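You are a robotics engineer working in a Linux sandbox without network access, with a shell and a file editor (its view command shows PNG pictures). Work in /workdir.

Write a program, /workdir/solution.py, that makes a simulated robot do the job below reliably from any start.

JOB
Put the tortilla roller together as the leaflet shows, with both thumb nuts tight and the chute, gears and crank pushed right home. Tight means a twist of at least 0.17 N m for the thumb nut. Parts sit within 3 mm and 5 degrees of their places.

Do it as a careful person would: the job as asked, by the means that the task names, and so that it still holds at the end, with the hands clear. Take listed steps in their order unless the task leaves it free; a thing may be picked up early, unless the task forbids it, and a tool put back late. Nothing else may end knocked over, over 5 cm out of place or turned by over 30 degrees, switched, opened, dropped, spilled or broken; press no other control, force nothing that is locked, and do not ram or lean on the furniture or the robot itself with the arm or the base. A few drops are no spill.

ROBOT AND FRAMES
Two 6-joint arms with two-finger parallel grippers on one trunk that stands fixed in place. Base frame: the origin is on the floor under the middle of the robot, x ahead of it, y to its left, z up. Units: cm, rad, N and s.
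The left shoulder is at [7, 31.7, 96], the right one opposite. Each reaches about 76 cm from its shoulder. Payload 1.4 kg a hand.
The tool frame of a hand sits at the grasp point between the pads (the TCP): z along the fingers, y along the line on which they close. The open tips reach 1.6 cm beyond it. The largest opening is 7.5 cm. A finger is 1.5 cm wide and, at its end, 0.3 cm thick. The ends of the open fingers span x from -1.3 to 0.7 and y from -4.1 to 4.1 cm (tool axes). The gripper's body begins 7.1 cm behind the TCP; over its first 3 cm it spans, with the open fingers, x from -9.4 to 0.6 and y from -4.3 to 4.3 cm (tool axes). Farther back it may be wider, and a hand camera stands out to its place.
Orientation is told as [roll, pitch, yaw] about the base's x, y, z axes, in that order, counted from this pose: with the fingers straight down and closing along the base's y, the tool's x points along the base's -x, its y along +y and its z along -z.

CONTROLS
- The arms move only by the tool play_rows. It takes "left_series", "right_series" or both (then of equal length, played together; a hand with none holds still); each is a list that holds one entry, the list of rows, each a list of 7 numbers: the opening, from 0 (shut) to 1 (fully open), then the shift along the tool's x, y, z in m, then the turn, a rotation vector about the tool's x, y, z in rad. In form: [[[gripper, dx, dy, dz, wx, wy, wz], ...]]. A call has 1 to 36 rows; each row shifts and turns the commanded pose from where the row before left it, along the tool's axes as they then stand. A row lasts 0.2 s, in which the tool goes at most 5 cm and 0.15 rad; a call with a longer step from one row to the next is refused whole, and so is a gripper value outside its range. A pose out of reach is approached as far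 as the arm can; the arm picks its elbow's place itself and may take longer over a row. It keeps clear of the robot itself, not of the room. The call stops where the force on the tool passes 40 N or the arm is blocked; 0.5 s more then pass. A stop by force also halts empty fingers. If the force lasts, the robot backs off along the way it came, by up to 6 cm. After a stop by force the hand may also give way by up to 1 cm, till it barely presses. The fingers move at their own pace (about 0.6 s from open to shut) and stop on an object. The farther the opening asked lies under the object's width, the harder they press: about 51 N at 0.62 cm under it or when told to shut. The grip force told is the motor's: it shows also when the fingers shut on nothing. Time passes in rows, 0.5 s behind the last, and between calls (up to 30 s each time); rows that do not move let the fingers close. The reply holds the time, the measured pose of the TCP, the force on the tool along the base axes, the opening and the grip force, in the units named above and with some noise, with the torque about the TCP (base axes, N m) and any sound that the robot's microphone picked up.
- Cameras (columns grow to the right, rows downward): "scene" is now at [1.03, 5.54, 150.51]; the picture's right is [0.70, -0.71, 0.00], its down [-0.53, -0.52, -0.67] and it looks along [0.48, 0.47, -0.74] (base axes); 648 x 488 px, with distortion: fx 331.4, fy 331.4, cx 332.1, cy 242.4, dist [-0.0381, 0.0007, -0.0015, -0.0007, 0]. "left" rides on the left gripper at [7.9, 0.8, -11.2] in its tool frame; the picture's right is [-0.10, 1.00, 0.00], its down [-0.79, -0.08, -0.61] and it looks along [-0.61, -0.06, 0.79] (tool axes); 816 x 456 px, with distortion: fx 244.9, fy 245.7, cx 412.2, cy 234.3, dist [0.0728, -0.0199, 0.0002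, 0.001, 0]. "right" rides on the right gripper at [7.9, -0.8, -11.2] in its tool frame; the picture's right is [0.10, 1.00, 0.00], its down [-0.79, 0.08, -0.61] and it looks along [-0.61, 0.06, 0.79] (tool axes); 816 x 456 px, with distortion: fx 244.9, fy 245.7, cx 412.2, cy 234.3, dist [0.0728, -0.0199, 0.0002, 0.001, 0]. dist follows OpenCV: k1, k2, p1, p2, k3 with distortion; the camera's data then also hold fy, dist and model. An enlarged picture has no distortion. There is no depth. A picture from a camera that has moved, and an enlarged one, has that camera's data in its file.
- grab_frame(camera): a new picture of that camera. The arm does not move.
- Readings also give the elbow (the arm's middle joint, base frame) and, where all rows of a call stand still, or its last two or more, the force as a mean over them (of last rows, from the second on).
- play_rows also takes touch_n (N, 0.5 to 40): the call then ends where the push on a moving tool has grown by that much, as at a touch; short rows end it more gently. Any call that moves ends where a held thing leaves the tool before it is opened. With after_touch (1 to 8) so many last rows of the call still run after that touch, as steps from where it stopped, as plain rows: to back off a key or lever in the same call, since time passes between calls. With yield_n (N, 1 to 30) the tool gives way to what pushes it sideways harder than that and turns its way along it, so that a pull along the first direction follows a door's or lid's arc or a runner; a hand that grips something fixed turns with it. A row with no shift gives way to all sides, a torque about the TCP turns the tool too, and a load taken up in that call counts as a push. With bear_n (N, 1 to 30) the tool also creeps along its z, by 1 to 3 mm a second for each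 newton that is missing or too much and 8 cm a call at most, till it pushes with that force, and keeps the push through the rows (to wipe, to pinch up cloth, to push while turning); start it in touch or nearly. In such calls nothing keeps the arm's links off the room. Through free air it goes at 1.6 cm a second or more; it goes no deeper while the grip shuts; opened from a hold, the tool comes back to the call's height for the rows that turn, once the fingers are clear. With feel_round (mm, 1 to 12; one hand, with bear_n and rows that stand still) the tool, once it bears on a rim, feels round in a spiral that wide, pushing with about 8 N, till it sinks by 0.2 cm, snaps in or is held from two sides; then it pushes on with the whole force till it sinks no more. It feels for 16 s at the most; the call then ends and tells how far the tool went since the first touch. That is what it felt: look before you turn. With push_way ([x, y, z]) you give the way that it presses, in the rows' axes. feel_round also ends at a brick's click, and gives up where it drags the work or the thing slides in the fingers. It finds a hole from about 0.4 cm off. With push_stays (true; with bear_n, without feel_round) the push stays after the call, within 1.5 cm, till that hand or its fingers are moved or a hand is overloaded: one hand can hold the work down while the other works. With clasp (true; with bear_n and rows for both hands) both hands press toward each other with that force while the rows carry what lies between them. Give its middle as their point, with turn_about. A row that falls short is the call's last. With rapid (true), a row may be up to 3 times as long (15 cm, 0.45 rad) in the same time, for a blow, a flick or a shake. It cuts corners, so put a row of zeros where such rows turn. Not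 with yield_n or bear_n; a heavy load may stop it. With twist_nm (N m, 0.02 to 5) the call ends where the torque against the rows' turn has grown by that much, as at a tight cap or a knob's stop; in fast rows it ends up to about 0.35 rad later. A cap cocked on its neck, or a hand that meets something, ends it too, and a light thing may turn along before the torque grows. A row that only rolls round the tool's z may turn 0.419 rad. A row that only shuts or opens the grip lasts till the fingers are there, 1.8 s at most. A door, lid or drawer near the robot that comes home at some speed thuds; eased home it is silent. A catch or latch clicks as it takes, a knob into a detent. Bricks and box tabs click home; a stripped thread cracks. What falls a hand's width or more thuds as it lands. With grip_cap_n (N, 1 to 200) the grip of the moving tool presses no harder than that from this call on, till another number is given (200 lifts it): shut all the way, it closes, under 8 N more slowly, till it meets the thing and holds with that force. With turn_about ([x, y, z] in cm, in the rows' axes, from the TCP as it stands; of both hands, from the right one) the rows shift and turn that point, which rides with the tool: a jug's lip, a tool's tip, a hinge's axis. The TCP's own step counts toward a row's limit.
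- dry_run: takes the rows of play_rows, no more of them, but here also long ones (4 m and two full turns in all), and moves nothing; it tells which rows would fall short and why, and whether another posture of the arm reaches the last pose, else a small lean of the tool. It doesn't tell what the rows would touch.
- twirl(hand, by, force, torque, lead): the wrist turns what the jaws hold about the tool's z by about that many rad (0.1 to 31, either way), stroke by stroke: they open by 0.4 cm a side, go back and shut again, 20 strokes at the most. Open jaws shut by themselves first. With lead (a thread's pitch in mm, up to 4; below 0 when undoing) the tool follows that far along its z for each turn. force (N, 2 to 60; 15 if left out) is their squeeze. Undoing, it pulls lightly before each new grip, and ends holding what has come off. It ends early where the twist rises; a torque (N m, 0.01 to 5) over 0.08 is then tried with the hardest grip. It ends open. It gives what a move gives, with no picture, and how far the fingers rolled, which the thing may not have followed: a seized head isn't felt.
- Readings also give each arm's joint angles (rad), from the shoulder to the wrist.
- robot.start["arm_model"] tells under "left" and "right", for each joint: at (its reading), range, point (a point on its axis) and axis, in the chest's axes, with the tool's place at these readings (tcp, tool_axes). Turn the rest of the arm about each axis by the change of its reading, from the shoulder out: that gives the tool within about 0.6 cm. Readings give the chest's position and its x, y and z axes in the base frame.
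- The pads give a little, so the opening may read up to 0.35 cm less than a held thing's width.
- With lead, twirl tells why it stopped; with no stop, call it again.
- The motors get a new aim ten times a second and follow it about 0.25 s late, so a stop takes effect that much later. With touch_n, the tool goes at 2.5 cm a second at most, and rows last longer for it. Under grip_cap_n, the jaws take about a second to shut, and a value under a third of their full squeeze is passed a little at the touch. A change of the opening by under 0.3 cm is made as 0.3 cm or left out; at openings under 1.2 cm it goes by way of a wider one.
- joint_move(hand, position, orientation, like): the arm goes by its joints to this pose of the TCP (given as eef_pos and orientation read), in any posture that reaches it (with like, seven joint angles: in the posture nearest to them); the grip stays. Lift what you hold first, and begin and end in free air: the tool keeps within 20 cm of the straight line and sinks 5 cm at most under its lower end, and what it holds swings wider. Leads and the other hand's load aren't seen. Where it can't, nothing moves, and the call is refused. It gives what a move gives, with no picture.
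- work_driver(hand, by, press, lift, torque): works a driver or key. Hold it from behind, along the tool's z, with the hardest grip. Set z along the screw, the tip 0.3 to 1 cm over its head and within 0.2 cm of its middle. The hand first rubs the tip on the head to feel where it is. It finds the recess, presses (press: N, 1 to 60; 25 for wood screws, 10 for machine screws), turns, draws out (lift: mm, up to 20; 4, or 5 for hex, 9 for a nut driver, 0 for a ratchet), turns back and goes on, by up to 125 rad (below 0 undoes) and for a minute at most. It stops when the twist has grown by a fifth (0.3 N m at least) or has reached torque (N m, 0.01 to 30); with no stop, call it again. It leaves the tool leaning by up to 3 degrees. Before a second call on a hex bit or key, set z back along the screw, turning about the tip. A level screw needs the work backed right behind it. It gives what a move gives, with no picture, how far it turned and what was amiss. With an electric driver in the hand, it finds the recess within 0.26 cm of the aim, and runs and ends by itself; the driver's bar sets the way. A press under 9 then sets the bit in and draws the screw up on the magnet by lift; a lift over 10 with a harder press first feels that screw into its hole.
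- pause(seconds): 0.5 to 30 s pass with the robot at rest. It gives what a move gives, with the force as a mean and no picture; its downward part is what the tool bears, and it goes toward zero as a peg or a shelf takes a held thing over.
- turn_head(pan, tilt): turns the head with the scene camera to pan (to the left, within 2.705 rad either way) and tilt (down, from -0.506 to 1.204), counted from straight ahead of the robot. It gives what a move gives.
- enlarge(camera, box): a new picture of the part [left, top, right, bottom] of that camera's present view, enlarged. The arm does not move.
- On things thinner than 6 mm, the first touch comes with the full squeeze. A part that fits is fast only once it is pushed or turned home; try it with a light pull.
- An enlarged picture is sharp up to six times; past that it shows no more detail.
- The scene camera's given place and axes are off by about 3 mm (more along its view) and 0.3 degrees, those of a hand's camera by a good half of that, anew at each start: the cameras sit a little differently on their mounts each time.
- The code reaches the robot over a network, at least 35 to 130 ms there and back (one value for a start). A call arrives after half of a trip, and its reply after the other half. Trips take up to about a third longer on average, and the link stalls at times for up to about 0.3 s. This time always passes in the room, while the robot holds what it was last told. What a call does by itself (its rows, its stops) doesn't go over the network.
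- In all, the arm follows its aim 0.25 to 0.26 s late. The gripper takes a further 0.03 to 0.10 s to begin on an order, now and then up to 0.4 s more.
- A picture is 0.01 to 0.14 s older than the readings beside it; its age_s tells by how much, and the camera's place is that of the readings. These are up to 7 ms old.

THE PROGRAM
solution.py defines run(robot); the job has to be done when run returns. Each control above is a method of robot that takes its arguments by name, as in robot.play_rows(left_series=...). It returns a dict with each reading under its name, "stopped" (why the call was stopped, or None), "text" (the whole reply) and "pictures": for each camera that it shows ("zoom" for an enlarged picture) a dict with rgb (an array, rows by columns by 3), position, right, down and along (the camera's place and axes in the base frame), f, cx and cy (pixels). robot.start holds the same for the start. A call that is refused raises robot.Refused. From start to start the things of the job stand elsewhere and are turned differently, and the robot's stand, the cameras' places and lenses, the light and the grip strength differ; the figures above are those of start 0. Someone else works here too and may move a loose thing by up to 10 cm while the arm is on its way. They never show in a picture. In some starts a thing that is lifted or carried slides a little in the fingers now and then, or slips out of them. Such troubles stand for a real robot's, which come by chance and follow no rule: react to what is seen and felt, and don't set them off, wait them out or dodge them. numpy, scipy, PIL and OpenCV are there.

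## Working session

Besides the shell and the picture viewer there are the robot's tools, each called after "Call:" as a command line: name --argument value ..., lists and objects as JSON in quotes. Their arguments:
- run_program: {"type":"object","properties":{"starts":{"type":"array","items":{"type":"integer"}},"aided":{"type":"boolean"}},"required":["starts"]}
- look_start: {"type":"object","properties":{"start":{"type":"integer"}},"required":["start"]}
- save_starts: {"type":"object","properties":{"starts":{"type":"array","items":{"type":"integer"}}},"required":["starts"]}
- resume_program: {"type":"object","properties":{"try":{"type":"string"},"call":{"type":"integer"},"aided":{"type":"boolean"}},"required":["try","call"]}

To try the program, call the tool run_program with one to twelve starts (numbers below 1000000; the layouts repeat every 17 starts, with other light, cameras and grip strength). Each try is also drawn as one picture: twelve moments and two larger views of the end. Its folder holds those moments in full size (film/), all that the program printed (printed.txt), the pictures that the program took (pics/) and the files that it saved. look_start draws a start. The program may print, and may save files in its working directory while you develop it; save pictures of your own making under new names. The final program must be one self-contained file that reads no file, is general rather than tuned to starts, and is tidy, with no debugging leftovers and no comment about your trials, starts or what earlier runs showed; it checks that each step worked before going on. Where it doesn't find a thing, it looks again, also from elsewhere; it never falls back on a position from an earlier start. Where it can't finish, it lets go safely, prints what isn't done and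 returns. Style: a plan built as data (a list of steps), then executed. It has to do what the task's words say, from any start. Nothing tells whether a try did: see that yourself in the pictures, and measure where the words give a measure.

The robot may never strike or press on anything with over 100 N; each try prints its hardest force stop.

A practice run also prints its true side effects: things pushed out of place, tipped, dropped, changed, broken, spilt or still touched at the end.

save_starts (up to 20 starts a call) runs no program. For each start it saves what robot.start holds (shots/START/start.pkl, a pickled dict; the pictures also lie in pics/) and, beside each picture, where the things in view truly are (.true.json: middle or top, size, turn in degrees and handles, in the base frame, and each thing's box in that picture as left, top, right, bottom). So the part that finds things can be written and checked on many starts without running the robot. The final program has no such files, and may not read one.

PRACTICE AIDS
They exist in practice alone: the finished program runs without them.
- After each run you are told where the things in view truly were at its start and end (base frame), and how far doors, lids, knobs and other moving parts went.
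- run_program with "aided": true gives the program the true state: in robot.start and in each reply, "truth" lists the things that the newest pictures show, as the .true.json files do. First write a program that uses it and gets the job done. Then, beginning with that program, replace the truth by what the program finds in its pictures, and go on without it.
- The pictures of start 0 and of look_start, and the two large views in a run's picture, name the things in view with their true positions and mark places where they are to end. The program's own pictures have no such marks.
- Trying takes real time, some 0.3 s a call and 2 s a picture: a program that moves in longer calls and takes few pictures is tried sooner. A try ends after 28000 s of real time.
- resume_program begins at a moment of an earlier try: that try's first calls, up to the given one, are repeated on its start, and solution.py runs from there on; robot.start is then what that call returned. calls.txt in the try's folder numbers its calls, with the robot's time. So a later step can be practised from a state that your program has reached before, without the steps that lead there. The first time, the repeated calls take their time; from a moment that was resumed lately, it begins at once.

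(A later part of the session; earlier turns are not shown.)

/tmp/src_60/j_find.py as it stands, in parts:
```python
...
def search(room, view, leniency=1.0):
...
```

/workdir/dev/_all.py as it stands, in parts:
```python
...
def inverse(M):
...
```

View /workdir/pics/v.png

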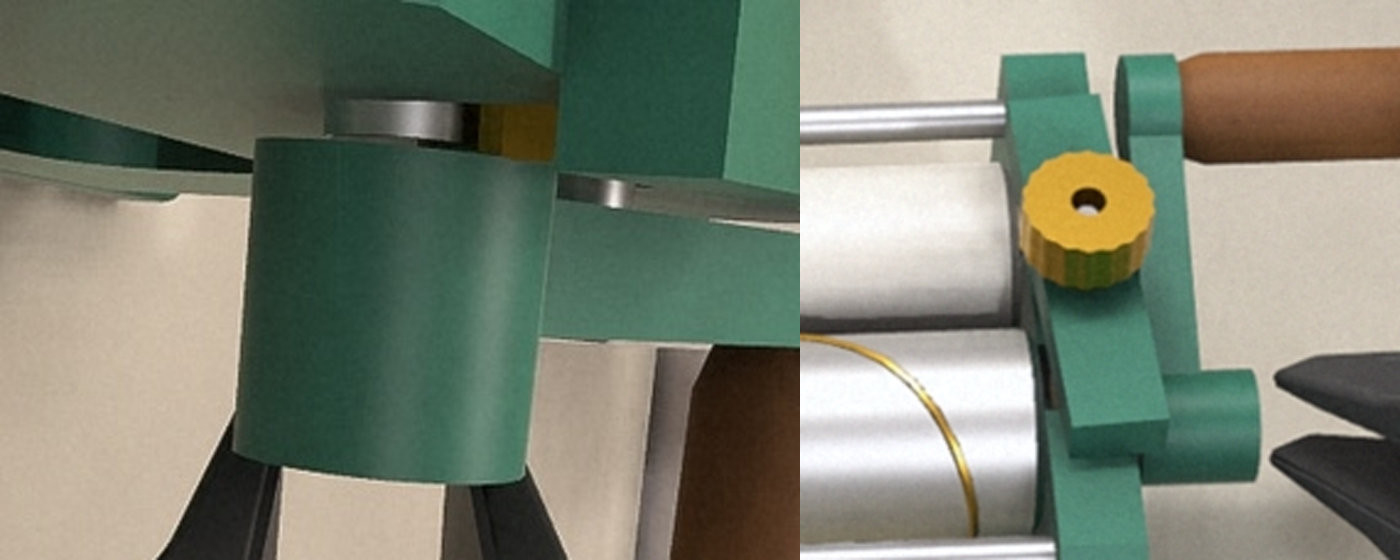

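```bash
cd /workdir; grep -n "def register" -A16 src/j_find.py; cd /tmp/w; cat > c.py <<'E'
from off import *
import re
for k in (81,82,83,84,85,87,88,89,90,91,92):
    L=open(f'/workdir/runs/063_start{k}/log.txt').read()
    m=re.search(r'== set the hopper on the rods \(call (\d+), t=(\d+)',L) or re.search(r'== push the crank home \(call (\d+), t=(\d+)',L)
    call,t=int(m[1]),int(m[2]); room=snapload(63,k,t)
    p=pic_of(63,k,call)
    out=[]
    for slot in (REAR,FRONT,REAR_SQUARE,FRONT_SQUARE,RIGHT_SQUARE):
        part=room.part_in(slot)
        view=View(p,room.head.correction@camera_pose(p),gains=room.head.gains); view.blocked_by=room.sights([part])+[(FRAME,room.frame)]
        f=fit_in_slot(room,slot,view); out.append((moved(inverse(room.frame),f.pose[:3,3])[0]-slot.place[0],f.match))
    x=[o[0] for o in out]
    print(k,'rollers',np.round(x[:2],2),np.round([o[1] for o in out[:2]],2),'far',np.round([-x[2],-x[3],x[4]],2),'relative',np.round([x[0]-x[2],x[1]-x[3],x[4]-x[1]],2))
E
PYTHONPATH=/workdir/dev:$PYTHONPATH python c.py
```

```text
33:def register(room, doubt, more=np.zeros((0, 3))):
34-    """Corrects the scene camera's pose by what it sees of the frame. Returns the view, or None."""
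35-    view = room.scene(np.vstack([moved(room.frame, corners((-11, -10, 0), (11, 10, 14))), more]))
36-    fit = Fit(FRAME, room.frame, [view], leeway(doubt, np.array([0.01, 0.01, 0.035]) * doubt), most=1200)
37-    if fit.match < 0.55 or fit.count < 200:
38-        return None
39-    room.head.correct(room.frame @ inverse(fit.pose))
40-    view.pose = room.frame @ inverse(fit.pose) @ view.pose
41-    return view
42-
43-
44-def locate_frame(room):
45-    """Finds the frame in the scene camera's picture; if it doesn't show, folds the arms away and looks around."""
46-    head = room.head
47-    for bearing in (None, 0, 0.8, -0.8, 0.4, -0.4):
48-        if bearing is not None:
49-            for arm in room.arms:
   fit#1 plain m=0.73 w=0.60 n=226 d=[ 0.02 -0.03  0.67] [-0.5  0.  -0.4] 0.1s
   fit#2 plain m=0.73 w=0.59 n=226 d=[ 0.02 -0.03  0.67] [-0.5  0.  -0.4] 0.0s
   fit#3 plain m=0.72 w=0.59 n=224 d=[-0.01 -0.02  0.26] [-0.4 -0.  -0.3] 0.0s
   fit#4 plain m=0.73 w=0.61 n=231 d=[-0.06 -0.07  0.24] [-0.4  0.  -0.2] 0.0s
   fit#5 plain m=0.75 w=0.61 n=323 d=[ 0.02 -0.1  -0.28] [-0.2 -0.1 -0.1] 0.1s
   fit#6 forming m=0.73 w=0.70 n=298 d=[-0.35 -0.09  0.4 ] [-0.4  0.  -0.3] 0.1s
   fit#7 forming m=0.72 w=0.69 n=298 d=[-0.34 -0.09  0.39] [-0.4  0.  -0.3] 0.1s
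   fit#8 forming m=0.72 w=0.71 n=299 d=[-0.33 -0.09 -0.08] [-0.5  0.  -0.3] 0.1s
   fit#9 forming m=0.73 w=0.71 n=283 d=[-0.34 -0.09 -0.49] [-0.4  0.  -0.1] 0.1s
   fit#10 forming m=0.56 w=0.47 n=322 d=[-0.07 -0.09 -0.6 ] [-0.6  0.1  0.5] 0.1s
   fit#11 gear m=0.75 w=0.73 n=130 d=[-0.04  0.09 -0.04] [-0.   0.3 -0. ] 0.1s
   fit#12 gear m=0.80 w=0.79 n=131 d=[-0.02  0.08 -0.02] [-0.2  0.6  0.3] 0.0s
   fit#13 gear m=0.75 w=0.71 n=131 d=[-0.03  0.1  -0.03] [0.  3.4 0.1] 0.0s
   fit#14 gear m=0.80 w=0.78 n=131 d=[-0.02  0.08 -0.02] [-0.2  0.1  0.3] 0.0s
   fit#15 gear m=0.80 w=0.78 n=128 d=[-0.03 -0.37 -0.02] [-0.2  0.   0.3] 0.0s
   fit#16 gear m=0.79 w=0.78 n=133 d=[-0.02 -0.82 -0.02] [-0.3  0.1  0.4] 0.0s
   fit#17 gear m=0.76 w=0.74 n=132 d=[-0.02 -1.25 -0.03] [-0.1  3.5  0.3] 0.0s
   fit#18 gear m=0.07 w=0.00 n=238 d=[ 0.01 -0.09  0.  ] [ 0.1 -1.2  0.5] 0.0s
   fit#19 gear m=0.07 w=0.01 n=231 d=[-0.   -0.53 -0.  ] [ 0.1 -1.   0.3] 0.0s
   fit#20 gear m=0.79 w=0.78 n=186 d=[ 0.   -0.1  -0.01] [ 0.1  2.1 -0.1] 0.1s
   fit#21 gear m=0.74 w=0.73 n=197 d=[ 0.   -0.1   0.01] [0.  3.8 0.1] 0.0s
   fit#22 gear m=0.78 w=0.73 n=181 d=[ 0.   -0.11 -0.01] [0.1 6.1 0. ] 0.0s
   fit#23 gear m=0.80 w=0.78 n=186 d=[-0.   -0.1  -0.02] [ 0.1  0.  -0.1] 0.0s
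   fit#24 gear m=0.79 w=0.78 n=197 d=[-0.01 -0.55 -0.02] [ 0.   0.1 -0. ] 0.0s
   fit#25 gear m=0.79 w=0.77 n=190 d=[-0.   -1.   -0.02] [ 0.1  0.  -0. ] 0.0s
   fit#26 gear m=0.68 w=0.35 n=219 d=[-0.01 -1.39 -0.03] [ 0.2  0.4 -0.2] 0.0s
   fit#27 gear m=0.12 w=0.01 n=273 d=[-0.01 -0.27 -0.01] [0.6 1.  0.2] 0.0s
   fit#28 gear m=0.13 w=0.02 n=266 d=[ 0.04 -0.71  0.03] [ 0.8 -0.6  0.3] 0.0s
   fit#29 crank m=0.22 w=0.21 n=229 d=[ 0.02 -0.17  0.02] [  0.9 -39.6  -1.2] 0.1s
   fit#30 crank m=0.23 w=0.21 n=228 d=[ 0.02 -0.18  0.02] [  0.8 -31.4  -0.8] 0.0s
   fit#31 crank m=0.24 w=0.22 n=225 d=[ 0.01 -0.19  0.01] [  0.6 -22.6  -0.5] 0.0s
   fit#32 crank m=0.23 w=0.22 n=222 d=[ 0.01 -0.2   0.  ] [  0.3 -14.8  -0.2] 0.0s
   fit#33 crank m=0.25 w=0.23 n=228 d=[ 0.01 -0.19  0.01] [ 0.3 -3.2 -0.2] 0.0s
   fit#34 crank m=0.23 w=0.22 n=209 d=[ 0.  -0.2  0. ] [ 0.2 -4.3 -0.1] 0.0s
   fit#35 crank m=0.29 w=0.27 n=162 d=[ 0.01 -0.2   0.  ] [  0.2 -21.2  -0. ] 0.0s
   fit#36 crank m=0.31 w=0.28 n=153 d=[-0.01 -0.21  0.01] [-0.1 -8.8  0. ] 0.0s
   fit#37 crank m=0.30 w=0.27 n=162 d=[ 0.  -0.2 -0. ] [ 0.  -3.3 -0.1] 0.0s
   fit#38 crank m=0.34 w=0.29 n=157 d=[ 0.01 -0.21 -0.  ] [-0.1 -3.9 -0.2] 0.0s
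   fit#39 crank m=0.32 w=0.28 n=160 d=[ 0.  -0.2 -0. ] [0.3 4.3 0.2] 0.0s
   fit#40 crank m=0.45 w=0.37 n=189 d=[-0.01 -0.18 -0.  ] [  0.5 -14.4   1.1] 0.0s
   fit#41 crank m=0.49 w=0.47 n=228 d=[ 0.04 -0.28  0.01] [-1.1 -4.3 -3. ] 0.0s
   fit#42 crank m=0.49 w=0.47 n=230 d=[ 0.04 -0.28  0.01] [-0.7  7.1 -3.1] 0.0s
   fit#43 crank m=0.80 w=0.73 n=277 d=[ 0.02 -0.21 -0.  ] [  0.3 -11.4  -0. ] 0.0s
   fit#44 crank m=0.80 w=0.73 n=277 d=[ 0.02 -0.21 -0.  ] [ 0.4 -0.   0. ] 0.0s
   fit#45 crank m=0.80 w=0.73 n=277 d=[ 0.03 -0.21 -0.01] [ 0.5 11.4  0.1] 0.0s
   fit#46 crank m=0.80 w=0.73 n=277 d=[ 0.03 -0.21 -0.01] [ 0.5 22.8  0.1] 0.0s
   fit#47 crank m=0.52 w=0.36 n=285 d=[-0.01 -0.19  0.02] [-0.5 23.2  0.9] 0.0s
   fit#48 crank m=0.45 w=0.40 n=273 d=[-0.    0.35 -0.02] [-0.7 -1.   0.3] 0.0s
   fit#49 crank m=0.44 w=0.39 n=274 d=[-0.    0.34 -0.02] [-0.7 10.5  0.3] 0.0s
   fit#50 crank m=0.28 w=0.25 n=315 d=[ 0.04 -0.23  0.02] [ 2.3 -6.7 -0. ] 0.0s
   fit#51 crank m=0.28 w=0.26 n=317 d=[ 0.04 -0.23  0.02] [2.3 4.8 0.2] 0.0s
   fit#52 crank m=0.26 w=0.20 n=301 d=[ 0.02 -0.22  0.01] [2.1 0.8 0.8] 0.0s
   fit#53 crank m=0.24 w=0.21 n=287 d=[ 0.02 -0.2   0.02] [-0.1  6.1 -0.2] 0.0s
   fit#54 crank m=0.18 w=0.14 n=234 d=[ 0.    0.13 -0.01] [-0.   6.4  0. ] 0.0s
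   fit#55 crank m=0.19 w=0.17 n=301 d=[-0.02 -0.2  -0.01] [ 0.3 -0.8  0. ] 0.0s
   fit#56 crank m=0.18 w=0.12 n=275 d=[ 0.01  0.38 -0.  ] [-0.4  1.3 -1.2] 0.0s
   fit#57 crank m=0.16 w=0.12 n=275 d=[ 0.    0.48 -0.01] [ 0.2 11.6 -0.5] 0.0s
   fit#58 crank m=0.15 w=0.13 n=267 d=[-0.    0.53 -0.01] [-0.  -9.3 -0.1] 0.0s
   fit#59 crank m=0.15 w=0.14 n=269 d=[ 0.    0.53 -0.01] [ 0.  -0.7 -0. ] 0.0s
   fit#60 crank m=0.24 w=0.22 n=235 d=[ 0.02 -0.17  0.02] [  0.7 -45.6  -1.2] 0.0s
   fit#61 crank m=0.80 w=0.73 n=277 d=[ 0.02 -0.21 -0.  ] [ 0.4 -0.   0. ] 0.0s
   fit#62 crank m=0.80 w=0.73 n=277 d=[ 0.03  0.24 -0.01] [0.4 0.  0. ] 0.0s
   fit#63 crank m=0.80 w=0.73 n=278 d=[ 0.03  0.69 -0.01] [ 0.4 -0.   0. ] 0.0s
   fit#64 crank m=0.32 w=0.22 n=362 d=[0.02 0.12 0.01] [-0.5  0.5 -0.5] 0.0s
   fit#65 crank m=0.32 w=0.22 n=362 d=[0.03 0.56 0.01] [-0.5  0.5 -0.5] 0.0s
   fit#66 crank m=0.32 w=0.23 n=362 d=[0.03 1.01 0.01] [-0.6  0.6 -0.5] 0.0s
   fit#67 crank m=0.14 w=0.08 n=370 d=[0.03 0.26 0.02] [-0.1  1.   0. ] 0.0s
81 rollers [0.1  0.09] [0.75 0.72] far [ 0.08 -0.1   0.21] relative [ 0.18 -0.01  0.12]
   fit#68 plain m=0.78 w=0.68 n=200 d=[ 0.03 -0.18  0.65] [-0.4 -0.  -0.3] 0.1s
   fit#69 plain m=0.78 w=0.69 n=200 d=[ 0.03 -0.18  0.65] [-0.4 -0.  -0.3] 0.0s
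   fit#70 plain m=0.77 w=0.67 n=195 d=[ 0.03 -0.16  0.2 ] [-0. -0.  0.] 0.0s
   fit#71 plain m=0.79 w=0.69 n=195 d=[ 0.01 -0.16 -0.22] [0. 0. 0.] 0.0s
   fit#72 plain m=0.77 w=0.58 n=288 d=[-0.01 -0.31  0.34] [ 0.1 -0.   0.1] 0.0s
   fit#73 forming m=0.83 w=0.78 n=225 d=[-0.07 -0.12  0.1 ] [ 0.4 -0.   0.3] 0.1s
   fit#74 forming m=0.83 w=0.79 n=230 d=[-0.09 -0.13  0.11] [ 0.4 -0.1  0.2] 0.1s
   fit#75 forming m=0.83 w=0.80 n=288 d=[-0.23 -0.15 -0.21] [ 0.2 -0.3  0.3] 0.1s
   fit#76 forming m=0.83 w=0.79 n=208 d=[-0.1  -0.13 -0.76] [ 0.4 -0.   0.2] 0.1s
   fit#77 forming m=0.71 w=0.69 n=292 d=[ 0.04 -0.17 -0.82] [-0.2 -0.1 -0.1] 0.1s
   fit#78 gear m=0.79 w=0.77 n=95 d=[-0.07 -0.01 -0.06] [ 0.   0.1 -0. ] 0.1s
   fit#79 gear m=0.82 w=0.74 n=99 d=[-0.07 -0.01 -0.06] [-0.  -0.2  0. ] 0.0s
   fit#80 gear m=0.82 w=0.80 n=98 d=[-0.08 -0.02 -0.07] [-0.   3.5  0.1] 0.0s
   fit#81 gear m=0.82 w=0.74 n=99 d=[-0.07 -0.01 -0.06] [-0.   0.1  0. ] 0.0s
   fit#82 gear m=0.79 w=0.77 n=94 d=[-0.06 -0.46 -0.06] [-0.   0.4  0.2] 0.0s
   fit#83 gear m=0.83 w=0.77 n=95 d=[-0.06 -0.91 -0.07] [-0.1  0.1  0.1] 0.0s
   fit#84 gear m=0.50 w=0.18 n=131 d=[-0.07 -0.94 -0.08] [-0.   0.3  0.1] 0.0s
   fit#85 gear m=0.44 w=0.36 n=167 d=[-0.1  -1.32 -0.1 ] [ 0.1 -3.5  0. ] 0.0s
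   fit#86 gear m=0.11 w=0.04 n=221 d=[-0.11 -0.63 -0.1 ] [ 0.3 -5.4  0.2] 0.0s
   fit#87 gear m=0.80 w=0.75 n=189 d=[-0.04 -0.01 -0.04] [-0.1  4.   0.1] 0.1s
   fit#88 gear m=0.81 w=0.79 n=179 d=[-0.05 -0.   -0.04] [-0.   0.2  0.1] 0.0s
   fit#89 gear m=0.75 w=0.74 n=186 d=[-0.03  0.   -0.03] [ 0.1  7.4 -0. ] 0.0s
   fit#90 gear m=0.81 w=0.79 n=177 d=[-0.05 -0.01 -0.05] [-0.  -0.1  0. ] 0.0s
   fit#91 gear m=0.80 w=0.78 n=178 d=[-0.04 -0.45 -0.05] [-0.  -0.1  0.1] 0.0s
   fit#92 gear m=0.77 w=0.76 n=191 d=[-0.03 -0.88 -0.05] [-0.  -0.2  0. ] 0.0s
   fit#93 gear m=0.72 w=0.70 n=198 d=[-0.03 -1.35 -0.05] [0.1 7.3 0.1] 0.0s
   fit#94 gear m=0.12 w=0.02 n=258 d=[ 0.   -0.17 -0.  ] [0.4 1.2 0.1] 0.0s
   fit#95 gear m=0.15 w=0.03 n=261 d=[-0.01 -0.62 -0.01] [ 0.1  1.9 -0. ] 0.0s
   fit#96 crank m=0.29 w=0.21 n=281 d=[-0.06  0.23 -0.04] [  0.3 -25.3  -0.6] 0.1s
   fit#97 crank m=0.30 w=0.21 n=282 d=[-0.05  0.23 -0.04] [  0.4 -16.9  -0.5] 0.0s
   fit#98 crank m=0.32 w=0.22 n=287 d=[-0.05  0.21 -0.04] [ 0.2 -7.9 -0.7] 0.0s
   fit#99 crank m=0.29 w=0.23 n=263 d=[-0.04  0.22 -0.03] [ 0.3 -1.8 -0.4] 0.1s
   fit#100 crank m=0.29 w=0.23 n=249 d=[-0.04  0.   -0.01] [  2.  -17.1  -0.3] 0.0s
   fit#101 crank m=0.32 w=0.24 n=248 d=[-0.04 -0.01 -0.02] [  1.8 -11.   -0.1] 0.0s
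   fit#102 crank m=0.32 w=0.24 n=223 d=[-0.04 -0.02 -0.03] [  1.5 -12.2   0.1] 0.0s
   fit#103 crank m=0.36 w=0.25 n=208 d=[-0.04 -0.02 -0.03] [ 1.4 -8.4  0.2] 0.0s
   fit#104 crank m=0.38 w=0.33 n=148 d=[-0.05 -0.05 -0.03] [ 0.4  0.9 -0. ] 0.0s
   fit#105 crank m=0.35 w=0.31 n=150 d=[-0.04 -0.05 -0.03] [ 0.3 -1.  -0.1] 0.0s
   fit#106 crank m=0.45 w=0.28 n=230 d=[-0.04 -0.08 -0.03] [-0.1 -7.4 -0.8] 0.0s
   fit#107 crank m=0.47 w=0.27 n=223 d=[-0.05 -0.07 -0.02] [  0.1 -10.7  -0.8] 0.0s
   fit#108 crank m=0.55 w=0.48 n=232 d=[-0.03 -0.07 -0.02] [ 0.3 -3.7 -1.3] 0.0s
   fit#109 crank m=0.84 w=0.79 n=303 d=[-0.03 -0.05 -0.01] [  1.3 -22.8  -0.5] 0.0s
   fit#110 crank m=0.84 w=0.80 n=303 d=[-0.03 -0.05 -0.01] [  1.2 -11.4  -0.4] 0.0s
   fit#111 crank m=0.84 w=0.80 n=303 d=[-0.03 -0.05 -0.01] [ 1.2  0.  -0.3] 0.0s
   fit#112 crank m=0.84 w=0.79 n=303 d=[-0.02 -0.05 -0.02] [ 1.2 11.4 -0.1] 0.0s
   fit#113 crank m=0.59 w=0.46 n=323 d=[-0.05 -0.04 -0.04] [ 0.1 -9.5  0. ] 0.0s
   fit#114 crank m=0.65 w=0.60 n=332 d=[-0.05 -0.03 -0.05] [ -0.3 -13.4   0.3] 0.0s
   fit#115 crank m=0.64 w=0.60 n=331 d=[-0.05 -0.03 -0.05] [-0.4 -2.   0.3] 0.0s
   fit#116 crank m=0.64 w=0.60 n=336 d=[-0.05 -0.03 -0.05] [-0.5  9.3  0.2] 0.0s
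   fit#117 crank m=0.49 w=0.40 n=325 d=[-0.02 -0.03 -0.02] [-0.1 -8.2 -1.1] 0.0s
   fit#118 crank m=0.49 w=0.40 n=325 d=[-0.02 -0.03 -0.01] [-0.1  3.3 -1.1] 0.0s
   fit#119 crank m=0.44 w=0.24 n=285 d=[-0.04 -0.02 -0.01] [-1.   0.1 -1.1] 0.0s
   fit#120 crank m=0.31 w=0.19 n=227 d=[-0.04 -0.02 -0.01] [-1.2  5.7 -0.9] 0.0s
   fit#121 crank m=0.24 w=0.12 n=212 d=[-0.03  0.16 -0.02] [ 0.   5.7 -0.4] 0.0s
   fit#122 crank m=0.31 w=0.23 n=283 d=[-0.07 -0.08 -0.02] [-2.2 -1.4 -2.6] 0.0s
   fit#123 crank m=0.24 w=0.21 n=280 d=[-0.05 -0.05 -0.02] [-1.6  8.  -2.7] 0.0s
   fit#124 crank m=0.30 w=0.17 n=304 d=[-0.04  0.25 -0.03] [-0.2  0.1 -1.1] 0.0s
   fit#125 crank m=0.30 w=0.19 n=292 d=[-0.04  0.24 -0.03] [-0.  -6.7 -1.2] 0.0s
   fit#126 crank m=0.30 w=0.18 n=295 d=[-0.03  0.23 -0.03] [ 0.1  4.2 -1.2] 0.0s
   fit#127 crank m=0.29 w=0.22 n=284 d=[-0.06  0.23 -0.04] [  0.3 -29.   -0.6] 0.0s
   fit#128 crank m=0.84 w=0.80 n=303 d=[-0.03 -0.05 -0.01] [ 1.2 -0.  -0.3] 0.1s
   fit#129 crank m=0.84 w=0.80 n=304 d=[-0.03  0.4  -0.02] [ 1.2 -0.  -0.3] 0.0s
   fit#130 crank m=0.84 w=0.79 n=304 d=[-0.03  0.85 -0.02] [ 1.3 -0.  -0.3] 0.0s
   fit#131 crank m=0.43 w=0.38 n=352 d=[-0.03  0.25 -0.02] [-0.3  1.1 -0.8] 0.0s
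   fit#132 crank m=0.43 w=0.38 n=352 d=[-0.04  0.7  -0.02] [-0.3  1.1 -0.8] 0.0s
   fit#133 crank m=0.18 w=0.13 n=357 d=[-0.01 -0.05 -0.01] [-0.2  2.4 -0.2] 0.0s
   fit#134 crank m=0.18 w=0.13 n=357 d=[-0.01  0.4  -0.01] [-0.2  2.4 -0.2] 0.0s
82 rollers [0.16 0.12] [0.79 0.83] far [-0.01 -0.01  0.05] relative [ 0.14  0.12 -0.07]
   fit#135 plain m=0.78 w=0.71 n=215 d=[0.07 0.01 0.59] [-0.3 -0.  -0.2] 0.1s
   fit#136 plain m=0.78 w=0.71 n=215 d=[0.07 0.01 0.59] [-0.3 -0.  -0.2] 0.0s
   fit#137 plain m=0.79 w=0.71 n=215 d=[0.05 0.   0.17] [-0.3 -0.  -0.2] 0.0s
   fit#138 plain m=0.79 w=0.71 n=212 d=[ 0.03 -0.   -0.26] [-0.3 -0.  -0.2] 0.0s
   fit#139 plain m=0.78 w=0.64 n=318 d=[-0.03 -0.19  0.35] [-0.2  0.  -0.2] 0.1s
   fit#140 forming m=0.79 w=0.76 n=299 d=[-0.09  0.11  0.03] [0.3 0.2 0.4] 0.1s
   fit#141 forming m=0.80 w=0.73 n=284 d=[-0.15  0.06  0.12] [-0.   0.2  0.1] 0.0s
   fit#142 forming m=0.79 w=0.73 n=285 d=[-0.17  0.05 -0.3 ] [-0.   0.2  0.1] 0.0s
   fit#143 forming m=0.68 w=0.64 n=315 d=[ 0.22  0.12 -0.62] [ 0.3 -0.   0.4] 0.1s
   fit#144 forming m=0.66 w=0.64 n=298 d=[ 0.13  0.08 -0.95] [ 0.1 -0.   0.1] 0.0s
   fit#145 gear m=0.78 w=0.77 n=106 d=[-0.07  0.08 -0.06] [-0.   3.6  0.1] 0.1s
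   fit#146 gear m=0.77 w=0.69 n=103 d=[-0.08  0.07 -0.07] [-0.  -0.1  0.1] 0.0s
   fit#147 gear m=0.80 w=0.78 n=101 d=[-0.06  0.07 -0.06] [ 0.   5.  -0.1] 0.0s
   fit#148 gear m=0.78 w=0.76 n=105 d=[-0.07  0.08 -0.07] [-0.   2.9  0. ] 0.0s
   fit#149 gear m=0.78 w=0.76 n=104 d=[-0.07 -0.36 -0.07] [-0.   3.2  0.1] 0.0s
   fit#150 gear m=0.81 w=0.79 n=104 d=[-0.07 -0.81 -0.07] [-0.   3.2  0.1] 0.0s
   fit#151 gear m=0.51 w=0.23 n=148 d=[-0.07 -0.86 -0.07] [-0.  -1.   0.1] 0.0s
   fit#152 gear m=0.44 w=0.33 n=172 d=[-0.07 -0.98 -0.07] [ 0.1 -0.9  0.1] 0.0s
   fit#153 gear m=0.03 w=0.01 n=257 d=[-0.05  0.13 -0.04] [ 0.1  2.6 -0.1] 0.0s
   fit#154 gear m=0.80 w=0.79 n=194 d=[-0.03  0.05 -0.03] [-0.1  4.   0.1] 0.1s
   fit#155 gear m=0.80 w=0.79 n=192 d=[-0.04  0.06 -0.04] [-0.  -0.1  0.2] 0.0s
   fit#156 gear m=0.82 w=0.81 n=180 d=[-0.02  0.05 -0.02] [-0.   7.7  0.1] 0.0s
   fit#157 gear m=0.81 w=0.79 n=198 d=[-0.04  0.05 -0.04] [-0.1  0.1  0.1] 0.0s
   fit#158 gear m=0.81 w=0.79 n=191 d=[-0.03 -0.4  -0.04] [-0.   0.1  0.1] 0.0s
   fit#159 gear m=0.80 w=0.79 n=199 d=[-0.03 -0.84 -0.04] [-0.   0.2  0.1] 0.0s
   fit#160 gear m=0.76 w=0.75 n=209 d=[-0.03 -1.29 -0.05] [0.  0.4 0.1] 0.0s
   fit#161 gear m=0.13 w=0.03 n=273 d=[-0.06 -0.15 -0.04] [-0.2 -0.2 -0.1] 0.0s
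   fit#162 gear m=0.12 w=0.04 n=273 d=[-0.04 -0.59 -0.03] [-0.1 -0.5 -0.1] 0.0s
   fit#163 crank m=0.31 w=0.21 n=297 d=[-0.03  0.21 -0.02] [  0.1 -24.5  -0.7] 0.1s
   fit#164 crank m=0.32 w=0.22 n=294 d=[-0.03  0.21 -0.02] [  0.1 -15.9  -0.7] 0.0s
   fit#165 crank m=0.31 w=0.21 n=285 d=[-0.02  0.21 -0.02] [ 0.2 -7.  -0.6] 0.0s
   fit#166 crank m=0.29 w=0.23 n=268 d=[-0.02  0.21 -0.02] [ 0.2 -1.3 -0.5] 0.0s
   fit#167 crank m=0.31 w=0.26 n=264 d=[-0.01  0.15 -0.01] [ 0.5 -5.8 -0.4] 0.0s
   fit#168 crank m=0.26 w=0.23 n=225 d=[-0.01  0.08 -0.  ] [ 1.2 -6.4 -0.3] 0.0s
   fit#169 crank m=0.27 w=0.23 n=209 d=[-0.01  0.05 -0.01] [ 1.1 -6.8 -0.2] 0.0s
   fit#170 crank m=0.33 w=0.25 n=201 d=[-0.01  0.04 -0.01] [ 0.8 -7.5 -0.2] 0.0s
   fit#171 crank m=0.31 w=0.27 n=164 d=[-0.02  0.03 -0.01] [ 0.7 -2.6 -0.2] 0.0s
   fit#172 crank m=0.32 w=0.29 n=150 d=[-0.02  0.02 -0.02] [ 0.4 -1.  -0.3] 0.0s
   fit#173 crank m=0.44 w=0.27 n=219 d=[-0.01 -0.   -0.01] [ -0.2 -10.6  -1.2] 0.0s
   fit#174 crank m=0.40 w=0.26 n=219 d=[-0.01 -0.   -0.01] [  0.  -10.9  -1.1] 0.0s
< truncated lines 194-580 >
...-0.1 -3.6 -0. ] 0.0s
   fit#556 gear m=0.78 w=0.77 n=182 d=[-0.01  0.03 -0.02] [ 0.1  3.9 -0. ] 0.1s
   fit#557 gear m=0.79 w=0.78 n=179 d=[-0.02  0.03 -0.03] [ 0.1  0.  -0. ] 0.0s
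   fit#558 gear m=0.79 w=0.78 n=188 d=[-0.02  0.04 -0.02] [-0.1  7.6  0.2] 0.0s
   fit#559 gear m=0.78 w=0.72 n=191 d=[-0.02  0.04 -0.04] [-0.1  0.1  0.1] 0.0s
   fit#560 gear m=0.79 w=0.74 n=193 d=[-0.02 -0.41 -0.04] [-0.   0.2  0.1] 0.0s
   fit#561 gear m=0.81 w=0.74 n=196 d=[-0.02 -0.85 -0.04] [-0.   0.1  0.1] 0.0s
   fit#562 gear m=0.75 w=0.73 n=203 d=[-0.02 -1.3  -0.05] [0.  0.4 0. ] 0.0s
   fit#563 gear m=0.13 w=0.05 n=260 d=[-0.05 -0.13 -0.05] [ 0.4 -0.6 -0.1] 0.0s
   fit#564 gear m=0.06 w=0.01 n=267 d=[ 0.03 -0.21  0.02] [-0.1 -2.4  0.1] 0.0s
   fit#565 crank m=0.32 w=0.20 n=296 d=[-0.06  0.23 -0.04] [  0.1 -24.2  -0.6] 0.1s
   fit#566 crank m=0.31 w=0.21 n=288 d=[-0.05  0.22 -0.04] [  0.2 -17.   -0.5] 0.1s
   fit#567 crank m=0.32 w=0.20 n=292 d=[-0.04  0.21 -0.03] [ 0.1 -8.  -0.7] 0.0s
   fit#568 crank m=0.30 w=0.22 n=270 d=[-0.04  0.21 -0.03] [ 0.2 -3.  -0.5] 0.0s
   fit#569 crank m=0.30 w=0.27 n=262 d=[-0.03  0.21 -0.03] [ 0.1 -1.3 -0.3] 0.0s
   fit#570 crank m=0.32 w=0.23 n=252 d=[-0.04 -0.   -0.02] [  1.6 -10.6  -0.1] 0.0s
   fit#571 crank m=0.34 w=0.24 n=233 d=[-0.04 -0.03 -0.02] [  1.5 -12.5   0.1] 0.0s
   fit#572 crank m=0.35 w=0.26 n=214 d=[-0.04 -0.02 -0.02] [ 1.3 -5.1  0.1] 0.0s
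   fit#573 crank m=0.33 w=0.26 n=194 d=[-0.05 -0.04 -0.03] [ 1.  -3.9  0.3] 0.0s
   fit#574 crank m=0.36 w=0.34 n=156 d=[-0.04 -0.06 -0.03] [ 0.3  1.3 -0.1] 0.0s
   fit#575 crank m=0.45 w=0.28 n=220 d=[-0.03 -0.1  -0.03] [ 0.  -7.4 -0.8] 0.0s
   fit#576 crank m=0.43 w=0.26 n=219 d=[-0.03 -0.1  -0.03] [ 0.2 -2.8 -0.9] 0.0s
   fit#577 crank m=0.54 w=0.48 n=229 d=[-0.03 -0.08 -0.02] [ 0.4 -3.7 -1.2] 0.0s
   fit#578 crank m=0.80 w=0.72 n=306 d=[-0.03 -0.06  0.  ] [  1.2 -22.8  -0.4] 0.0s
   fit#579 crank m=0.79 w=0.72 n=306 d=[-0.03 -0.06  0.  ] [  1.2 -11.4  -0.3] 0.0s
   fit#580 crank m=0.81 w=0.74 n=305 d=[-0.03 -0.06 -0.  ] [ 1.3 -0.  -0.1] 0.0s
   fit#581 crank m=0.80 w=0.73 n=305 d=[-0.03 -0.06 -0.  ] [ 1.3 11.4 -0. ] 0.0s
   fit#582 crank m=0.58 w=0.47 n=323 d=[-0.05 -0.04 -0.04] [ 0.2 -8.8  0.4] 0.0s
   fit#583 crank m=0.58 w=0.47 n=319 d=[-0.05 -0.04 -0.03] [0.1 2.4 0.3] 0.0s
   fit#584 crank m=0.62 w=0.57 n=331 d=[-0.05 -0.03 -0.05] [-0.5 -1.6  0.1] 0.0s
   fit#585 crank m=0.62 w=0.57 n=331 d=[-0.05 -0.03 -0.05] [-0.5  9.8  0.1] 0.0s
   fit#586 crank m=0.47 w=0.37 n=340 d=[-0.05 -0.02 -0.02] [-0.7  0.9 -0.6] 0.0s
   fit#587 crank m=0.48 w=0.41 n=322 d=[-0.02 -0.03 -0.01] [-0.2  3.4 -1.1] 0.0s
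   fit#588 crank m=0.32 w=0.20 n=233 d=[-0.04 -0.04 -0.02] [-1.3 -2.9 -0.8] 0.0s
   fit#589 crank m=0.40 w=0.21 n=267 d=[-0.04 -0.01 -0.02] [-1.1  5.5 -0.7] 0.0s
   fit#590 crank m=0.24 w=0.14 n=214 d=[-0.03  0.13 -0.02] [-0.   5.9 -0.3] 0.0s
   fit#591 crank m=0.29 w=0.22 n=283 d=[-0.06 -0.09 -0.02] [-2.1 -1.3 -2.6] 0.0s
   fit#592 crank m=0.30 w=0.18 n=278 d=[-0.04  0.26 -0.04] [-0.4  5.6 -0.8] 0.0s
   fit#593 crank m=0.30 w=0.19 n=290 d=[-0.04  0.23 -0.03] [ -0.2 -16.1  -1.2] 0.0s
   fit#594 crank m=0.31 w=0.19 n=297 d=[-0.03  0.23 -0.03] [-0.  -5.9 -1.2] 0.0s
   fit#595 crank m=0.31 w=0.18 n=296 d=[-0.03  0.23 -0.03] [ 0.1  4.2 -1.3] 0.0s
   fit#596 crank m=0.32 w=0.19 n=299 d=[-0.06  0.23 -0.04] [  0.1 -27.7  -0.6] 0.0s
   fit#597 crank m=0.81 w=0.74 n=305 d=[-0.03 -0.06 -0.  ] [ 1.3 -0.  -0.2] 0.0s
   fit#598 crank m=0.80 w=0.73 n=306 d=[-0.03  0.39 -0.  ] [ 1.2  0.  -0.2] 0.0s
   fit#599 crank m=0.80 w=0.73 n=306 d=[-0.03  0.84 -0.  ] [ 1.3 -0.  -0.1] 0.0s
   fit#600 crank m=0.42 w=0.39 n=355 d=[-0.03  0.26 -0.02] [-0.2  0.9 -1. ] 0.0s
   fit#601 crank m=0.42 w=0.38 n=355 d=[-0.03  0.71 -0.02] [-0.2  0.9 -1. ] 0.0s
   fit#602 crank m=0.17 w=0.12 n=357 d=[-0.01 -0.06 -0.  ] [-0.1  2.4 -0.1] 0.0s
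   fit#603 crank m=0.17 w=0.12 n=357 d=[-0.    0.39 -0.  ] [-0.1  2.4 -0.1] 0.0s
90 rollers [0.17 0.03] [0.77 0.79] far [-0.05  0.05  0.06] relative [0.12 0.07 0.03]
   fit#604 plain m=0.76 w=0.66 n=216 d=[ 0.1  -0.03  0.55] [-0.1 -0.  -0.1] 0.1s
   fit#605 plain m=0.76 w=0.66 n=216 d=[ 0.1  -0.03  0.55] [-0.1 -0.  -0.1] 0.0s
   fit#606 plain m=0.76 w=0.67 n=219 d=[ 0.1  -0.03  0.11] [-0.1 -0.  -0.1] 0.0s
   fit#607 plain m=0.76 w=0.65 n=219 d=[ 0.06 -0.04 -0.3 ] [-0.2 -0.  -0.2] 0.0s
   fit#608 plain m=0.74 w=0.54 n=334 d=[ 0.04 -0.06  0.28] [ 0.1  0.  -0. ] 0.0s
   fit#609 forming m=0.78 w=0.75 n=286 d=[-0.09 -0.01  0.06] [-0.1  0.1  0.2] 0.1s
   fit#610 forming m=0.78 w=0.75 n=286 d=[-0.08 -0.01  0.06] [-0.1  0.1  0.2] 0.0s
   fit#611 forming m=0.78 w=0.74 n=287 d=[-0.12 -0.02 -0.35] [-0.   0.1  0.1] 0.1s
   fit#612 forming m=0.69 w=0.66 n=291 d=[ 0.13 -0.   -0.52] [ 0.   0.  -0.1] 0.1s
   fit#613 forming m=0.69 w=0.65 n=294 d=[ 0.14  0.   -0.98] [ 0.2  0.  -0. ] 0.1s
   fit#614 gear m=0.76 w=0.66 n=102 d=[-0.04 -0.05 -0.04] [0.  3.1 0.1] 0.1s
   fit#615 gear m=0.78 w=0.73 n=108 d=[-0.03 -0.05 -0.02] [ 0.  -0.1 -0. ] 0.0s
   fit#616 gear m=0.79 w=0.66 n=105 d=[-0.05 -0.07 -0.04] [-0.1 -0.7  0. ] 0.0s
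   fit#617 gear m=0.79 w=0.66 n=105 d=[-0.05 -0.07 -0.04] [-0.1  0.   0. ] 0.0s
   fit#618 gear m=0.79 w=0.65 n=105 d=[-0.06 -0.51 -0.05] [-0.  -0.2  0. ] 0.0s
   fit#619 gear m=0.78 w=0.72 n=109 d=[-0.06 -0.95 -0.05] [-0.  -0.1  0. ] 0.0s
   fit#620 gear m=0.57 w=0.07 n=129 d=[-0.05 -0.89 -0.03] [ 0. -3. -0.] 0.0s
   fit#621 gear m=0.43 w=0.28 n=178 d=[-0.05 -1.13 -0.04] [-0.1 -2.2  0.2] 0.0s
   fit#622 gear m=0.05 w=0.02 n=266 d=[0.04 0.73 0.03] [ 0.1  2.6 -0.1] 0.0s
   fit#623 gear m=0.80 w=0.79 n=188 d=[-0.02 -0.01 -0.03] [0.  4.3 0. ] 0.1s
   fit#624 gear m=0.80 w=0.77 n=182 d=[-0.02 -0.01 -0.03] [-0.1  0.   0. ] 0.0s
   fit#625 gear m=0.73 w=0.72 n=195 d=[-0.02 -0.01 -0.02] [ 0.1  3.8 -0. ] 0.0s
   fit#626 gear m=0.80 w=0.77 n=182 d=[-0.02 -0.01 -0.03] [-0.1  0.   0. ] 0.0s
   fit#627 gear m=0.81 w=0.78 n=189 d=[-0.03 -0.45 -0.03] [ 0.  0. -0.] 0.0s
   fit#628 gear m=0.80 w=0.79 n=198 d=[-0.03 -0.9  -0.04] [ 0.1  0.2 -0.1] 0.1s
   fit#629 gear m=0.78 w=0.77 n=204 d=[-0.03 -1.35 -0.04] [ 0.1  0.2 -0. ] 0.0s
   fit#630 gear m=0.12 w=0.01 n=268 d=[-0.01 -0.18 -0.  ] [ 0.5  1.5 -0.1] 0.0s
   fit#631 gear m=0.13 w=0.02 n=269 d=[-0.   -0.62 -0.  ] [0.7 1.5 0. ] 0.0s
   fit#632 crank m=0.22 w=0.22 n=230 d=[-0.04  0.07 -0.02] [  0.6 -32.6  -1.1] 0.1s
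   fit#633 crank m=0.23 w=0.22 n=228 d=[-0.04  0.07 -0.03] [  0.8 -20.8  -1. ] 0.0s
   fit#634 crank m=0.23 w=0.21 n=232 d=[-0.04  0.07 -0.03] [  0.7 -14.5  -0.7] 0.0s
   fit#635 crank m=0.23 w=0.22 n=225 d=[-0.04  0.06 -0.04] [ 0.5 -8.  -0.4] 0.0s
   fit#636 crank m=0.23 w=0.22 n=221 d=[-0.04  0.05 -0.04] [ 0.2 -2.6 -0.2] 0.0s
   fit#637 crank m=0.23 w=0.22 n=202 d=[-0.05  0.05 -0.05] [ 0.2 -1.1 -0.2] 0.0s
   fit#638 crank m=0.23 w=0.21 n=189 d=[-0.05  0.05 -0.05] [ 0.1 -0.7 -0.2] 0.0s
   fit#639 crank m=0.26 w=0.25 n=170 d=[-0.05  0.05 -0.04] [ 0.1 -3.9 -0.1] 0.0s
   fit#640 crank m=0.27 w=0.26 n=160 d=[-0.04  0.05 -0.04] [ 0.2  0.3 -0.1] 0.0s
   fit#641 crank m=0.33 w=0.32 n=132 d=[-0.04  0.05 -0.04] [ 0.2 -1.  -0.2] 0.0s
   fit#642 crank m=0.30 w=0.27 n=172 d=[-0.04  0.04 -0.04] [-0.1 -9.3 -0.4] 0.0s
   fit#643 crank m=0.50 w=0.48 n=192 d=[-0.02 -0.   -0.03] [ -0.7 -15.5  -2.2] 0.0s
   fit#644 crank m=0.49 w=0.47 n=193 d=[-0.02 -0.   -0.03] [-0.4 -4.1 -2.3] 0.0s
   fit#645 crank m=0.84 w=0.77 n=250 d=[-0.01  0.05 -0.03] [  1.1 -22.9  -0.7] 0.0s
   fit#646 crank m=0.84 w=0.77 n=250 d=[-0.01  0.05 -0.03] [  1.2 -11.4  -0.5] 0.0s
   fit#647 crank m=0.84 w=0.77 n=250 d=[-0.01  0.05 -0.03] [ 1.4 -0.  -0.4] 0.0s
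   fit#648 crank m=0.84 w=0.77 n=250 d=[-0.01  0.06 -0.03] [ 1.5 11.4 -0.3] 0.1s
   fit#649 crank m=0.57 w=0.47 n=255 d=[-0.03  0.05 -0.02] [ 0.4 12.2  0.1] 0.0s
   fit#650 crank m=0.52 w=0.40 n=273 d=[-0.07  0.07 -0.08] [-1.   2.   0.9] 0.0s
   fit#651 crank m=0.55 w=0.52 n=285 d=[-0.08  0.07 -0.04] [-2.4 -2.8 -0.4] 0.0s
   fit#652 crank m=0.55 w=0.52 n=286 d=[-0.08  0.07 -0.04] [-2.3  8.6 -0.6] 0.0s
   fit#653 crank m=0.33 w=0.29 n=294 d=[-0.03  0.04 -0.03] [-0.4 -8.9 -0.7] 0.0s
   fit#654 crank m=0.33 w=0.29 n=293 d=[-0.03  0.04 -0.03] [-0.2  2.6 -0.8] 0.0s
   fit#655 crank m=0.22 w=0.20 n=323 d=[-0.04 -0.19 -0.03] [ 1.2 -0.1  0.5] 0.0s
   fit#656 crank m=0.23 w=0.20 n=309 d=[-0.05 -0.19 -0.03] [1.2 7.8 0.4] 0.0s
   fit#657 crank m=0.19 w=0.17 n=245 d=[-0.04 -0.21 -0.05] [0.6 5.  0.2] 0.0s
   fit#658 crank m=0.33 w=0.20 n=283 d=[-0.06  0.08 -0.03] [-2.5 -1.7 -2.8] 0.0s
   fit#659 crank m=0.31 w=0.19 n=289 d=[-0.03  0.09 -0.01] [-1.4  3.6 -3.3] 0.0s
   fit#660 crank m=0.30 w=0.14 n=290 d=[-0.03  0.07 -0.  ] [-1.  -0.8 -3.6] 0.0s
   fit#661 crank m=0.29 w=0.17 n=283 d=[-0.01  0.08  0.  ] [-0.2 -4.7 -3.8] 0.0s
   fit#662 crank m=0.27 w=0.18 n=279 d=[-0.    0.09  0.01] [  0.5 -11.1  -3.1] 0.0s
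   fit#663 crank m=0.23 w=0.21 n=232 d=[-0.04  0.07 -0.02] [  0.6 -36.1  -1.2] 0.0s
   fit#664 crank m=0.84 w=0.77 n=250 d=[-0.01  0.05 -0.03] [ 1.4 -0.  -0.4] 0.1s
   fit#665 crank m=0.83 w=0.77 n=251 d=[-0.01  0.5  -0.03] [ 1.4 -0.  -0.4] 0.0s
   fit#666 crank m=0.83 w=0.77 n=251 d=[-0.    0.95 -0.03] [ 1.4 -0.  -0.4] 0.0s
   fit#667 crank m=0.42 w=0.38 n=352 d=[-0.03  0.34 -0.03] [-1.   1.2 -1.5] 0.1s
   fit#668 crank m=0.42 w=0.38 n=353 d=[-0.03  0.79 -0.03] [-1.   1.2 -1.5] 0.0s
   fit#669 crank m=0.17 w=0.11 n=354 d=[-0.    0.06 -0.  ] [-0.1  2.9 -0.2] 0.0s
   fit#670 crank m=0.17 w=0.11 n=354 d=[ 0.    0.51 -0.  ] [-0.1  2.9 -0.2] 0.0s
91 rollers [0.03 0.01] [0.76 0.78] far [-0.07 -0.01 -0.05] relative [-0.04  0.   -0.07]
   fit#671 plain m=0.78 w=0.68 n=204 d=[ 0.1  -0.11  0.58] [ 0.2 -0.   0.2] 0.1s
   fit#672 plain m=0.78 w=0.68 n=204 d=[ 0.1  -0.11  0.58] [ 0.2 -0.   0.2] 0.0s
   fit#673 plain m=0.78 w=0.68 n=203 d=[ 0.06 -0.1   0.17] [ 0.3 -0.   0.3] 0.0s
   fit#674 plain m=0.77 w=0.66 n=205 d=[ 0.04 -0.11 -0.26] [ 0.2 -0.   0.1] 0.0s
   fit#675 plain m=0.74 w=0.52 n=319 d=[ 0.04 -0.12  0.28] [-0.1  0.  -0.2] 0.0s
   fit#676 forming m=0.78 w=0.73 n=283 d=[-0.16 -0.03  0.13] [-0.   0.1 -0.1] 0.1s
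   fit#677 forming m=0.77 w=0.73 n=283 d=[-0.15 -0.03  0.12] [-0.   0.1 -0.1] 0.0s
   fit#678 forming m=0.77 w=0.72 n=284 d=[-0.17 -0.03 -0.3 ] [-0.   0.1 -0.1] 0.1s
   fit#679 forming m=0.78 w=0.72 n=285 d=[-0.2  -0.04 -0.72] [-0.1  0.1 -0.1] 0.1s
   fit#680 forming m=0.69 w=0.63 n=294 d=[ 0.05 -0.03 -0.85] [ 0.2 -0.  -0.1] 0.1s
   fit#681 gear m=0.78 w=0.73 n=107 d=[-0.05 -0.03 -0.05] [-0.   3.7  0.1] 0.1s
   fit#682 gear m=0.81 w=0.71 n=113 d=[-0.05 -0.03 -0.04] [-0.1 -0.4  0.1] 0.0s
   fit#683 gear m=0.73 w=0.72 n=104 d=[-0.03 -0.04 -0.02] [-0.1  3.2  0.1] 0.0s
   fit#684 gear m=0.74 w=0.71 n=107 d=[-0.05 -0.02 -0.05] [-0.   4.   0.1] 0.0s
   fit#685 gear m=0.79 w=0.75 n=110 d=[-0.04 -0.47 -0.04] [-0.  -0.4  0.1] 0.1s
   fit#686 gear m=0.59 w=0.28 n=144 d=[-0.06 -0.68 -0.06] [ 0.   0.2 -0.1] 0.0s
   fit#687 gear m=0.59 w=0.24 n=141 d=[-0.05 -1.12 -0.05] [ 0.  -0.2 -0. ] 0.0s
   fit#688 gear m=0.07 w=0.02 n=236 d=[-0.03 -0.21 -0.03] [ 0.1 -1.4  0.2] 0.0s
   fit#689 gear m=0.07 w=0.02 n=232 d=[-0.04 -0.65 -0.04] [ 0.  -2.2  0.2] 0.0s
   fit#690 gear m=0.77 w=0.76 n=197 d=[-0.03 -0.   -0.03] [ 0.1  3.8 -0. ] 0.1s
   fit#691 gear m=0.79 w=0.78 n=189 d=[-0.03  0.   -0.03] [ 0.  -0.3 -0. ] 0.0s
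   fit#692 gear m=0.73 w=0.71 n=203 d=[-0.02  0.   -0.03] [0. 4. 0.] 0.0s
   fit#693 gear m=0.76 w=0.74 n=186 d=[-0.04 -0.   -0.03] [ 0.1  1.6 -0.1] 0.0s
   fit#694 gear m=0.80 w=0.78 n=188 d=[-0.03 -0.44 -0.04] [ 0.  0. -0.] 0.0s
   fit#695 gear m=0.80 w=0.79 n=194 d=[-0.03 -0.89 -0.04] [ 0.1  0.2 -0. ] 0.0s
   fit#696 gear m=0.75 w=0.74 n=190 d=[-0.03 -1.34 -0.03] [ 0.2  0.7 -0.1] 0.0s
   fit#697 gear m=0.11 w=0.01 n=252 d=[ 0.01 -0.18  0.01] [ 0.3  0.4 -0. ] 0.0s
   fit#698 gear m=0.11 w=0.03 n=262 d=[ 0.04 -0.64  0.03] [ 0.3 -0.3 -0.4] 0.0s
   fit#699 crank m=0.23 w=0.22 n=232 d=[-0.01  0.07 -0.  ] [  1.1 -29.2  -1.3] 0.1s
   fit#700 crank m=0.22 w=0.21 n=230 d=[-0.01  0.06 -0.01] [  1.  -21.2  -1. ] 0.0s
   fit#701 crank m=0.23 w=0.22 n=230 d=[-0.01  0.06 -0.01] [  0.9 -13.4  -0.8] 0.0s
   fit#702 crank m=0.22 w=0.21 n=228 d=[-0.01  0.05 -0.01] [ 0.7 -5.5 -0.5] 0.0s
   fit#703 crank m=0.21 w=0.20 n=220 d=[-0.01  0.04 -0.02] [ 0.3 -0.5 -0.3] 0.0s
   fit#704 crank m=0.21 w=0.19 n=203 d=[-0.02  0.04 -0.03] [ 0.3 -0.9 -0.3] 0.0s
   fit#705 crank m=0.23 w=0.21 n=187 d=[-0.01  0.04 -0.02] [ 0.3 -6.1 -0.3] 0.0s
   fit#706 crank m=0.25 w=0.23 n=166 d=[-0.02  0.04 -0.02] [ 0.2 -2.4 -0.3] 0.0s
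   fit#707 crank m=0.26 w=0.25 n=161 d=[-0.02  0.04 -0.02] [ 0.2  1.3 -0.3] 0.0s
   fit#708 crank m=0.30 w=0.28 n=156 d=[-0.02  0.04 -0.02] [ 0.3 -2.6 -0.3] 0.0s
   fit#709 crank m=0.29 w=0.27 n=158 d=[-0.01  0.04 -0.02] [ 0.1  1.  -0.4] 0.0s
   fit#710 crank m=0.42 w=0.29 n=193 d=[ 0.01 -0.01 -0.01] [  0.2 -14.8  -2. ] 0.0s
   fit#711 crank m=0.50 w=0.48 n=209 d=[ 0.02 -0.03 -0.01] [-0.3 -3.7 -3.2] 0.0s
   fit#712 crank m=0.82 w=0.76 n=271 d=[0.03 0.03 0.01] [  1.5 -22.9  -2. ] 0.1s
   fit#713 crank m=0.82 w=0.76 n=270 d=[0.03 0.03 0.  ] [  1.6 -11.4  -1.8] 0.0s
   fit#714 crank m=0.83 w=0.76 n=270 d=[0.03 0.03 0.  ] [ 1.8 -0.  -1.7] 0.0s
   fit#715 crank m=0.82 w=0.75 n=270 d=[0.03 0.04 0.  ] [ 1.9 11.4 -1.5] 0.0s
   fit#716 crank m=0.53 w=0.41 n=275 d=[-0.03  0.06 -0.07] [-0.  -7.3 -0. ] 0.0s
   fit#717 crank m=0.55 w=0.50 n=286 d=[-0.06  0.08 -0.01] [ -1.3 -13.7  -0. ] 0.0s
   fit#718 crank m=0.55 w=0.49 n=290 d=[-0.06  0.08 -0.01] [-1.4 -2.6 -0.2] 0.0s
   fit#719 crank m=0.55 w=0.49 n=291 d=[-0.06  0.08 -0.  ] [-1.4  8.6 -0.3] 0.0s
   fit#720 crank m=0.32 w=0.29 n=293 d=[-0.02  0.05 -0.01] [-0.6 -8.8 -1. ] 0.0s
   fit#721 crank m=0.32 w=0.29 n=292 d=[-0.02  0.05 -0.01] [-0.5  2.6 -1. ] 0.0s
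   fit#722 crank m=0.21 w=0.19 n=325 d=[-0.01 -0.42 -0.  ] [1.2 0.2 0.1] 0.0s
   fit#723 crank m=0.31 w=0.20 n=266 d=[-0.03  0.09 -0.02] [-2.7  5.9 -1.4] 0.0s
   fit#724 crank m=0.20 w=0.17 n=241 d=[-0.01 -0.04 -0.02] [-0.1  4.4 -0.3] 0.0s
   fit#725 crank m=0.27 w=0.20 n=275 d=[-0.04  0.36 -0.03] [-1.1 -1.1 -0.9] 0.0s
   fit#726 crank m=0.28 w=0.18 n=286 d=[-0.02  0.15 -0.  ] [-1.4  5.9 -3. ] 0.1s
   fit#727 crank m=0.29 w=0.15 n=287 d=[-0.    0.09  0.01] [-0.9  5.8 -3.6] 0.0s
   fit#728 crank m=0.27 w=0.17 n=286 d=[0.02 0.09 0.02] [-0.  -4.9 -3.7] 0.0s
   fit#729 crank m=0.26 w=0.19 n=281 d=[0.02 0.08 0.03] [  0.9 -10.5  -3. ] 0.0s
   fit#730 crank m=0.23 w=0.22 n=235 d=[-0.01  0.07 -0.01] [  0.9 -34.5  -1.3] 0.0s
   fit#731 crank m=0.83 w=0.76 n=270 d=[0.03 0.03 0.  ] [ 1.8 -0.  -1.7] 0.0s
   fit#732 crank m=0.82 w=0.76 n=270 d=[0.03 0.48 0.  ] [ 1.8 -0.  -1.7] 0.0s
   fit#733 crank m=0.82 w=0.76 n=270 d=[0.03 0.93 0.  ] [ 1.8 -0.  -1.7] 0.0s
   fit#734 crank m=0.41 w=0.36 n=358 d=[-0.01  0.3  -0.02] [-0.6  1.5 -2.4] 0.0s
   fit#735 crank m=0.41 w=0.36 n=358 d=[-0.01  0.75 -0.02] [-0.6  1.5 -2.4] 0.0s
   fit#736 crank m=0.16 w=0.10 n=355 d=[0.01 0.06 0.  ] [ 0.1  3.8 -0.4] 0.0s
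   fit#737 crank m=0.16 w=0.09 n=352 d=[0.01 0.5  0.  ] [ 0.1  3.8 -0.4] 0.0s
92 rollers [0.1  0.03] [0.78 0.77] far [-0.02  0.01 -0.03] relative [ 0.08  0.03 -0.06]
```

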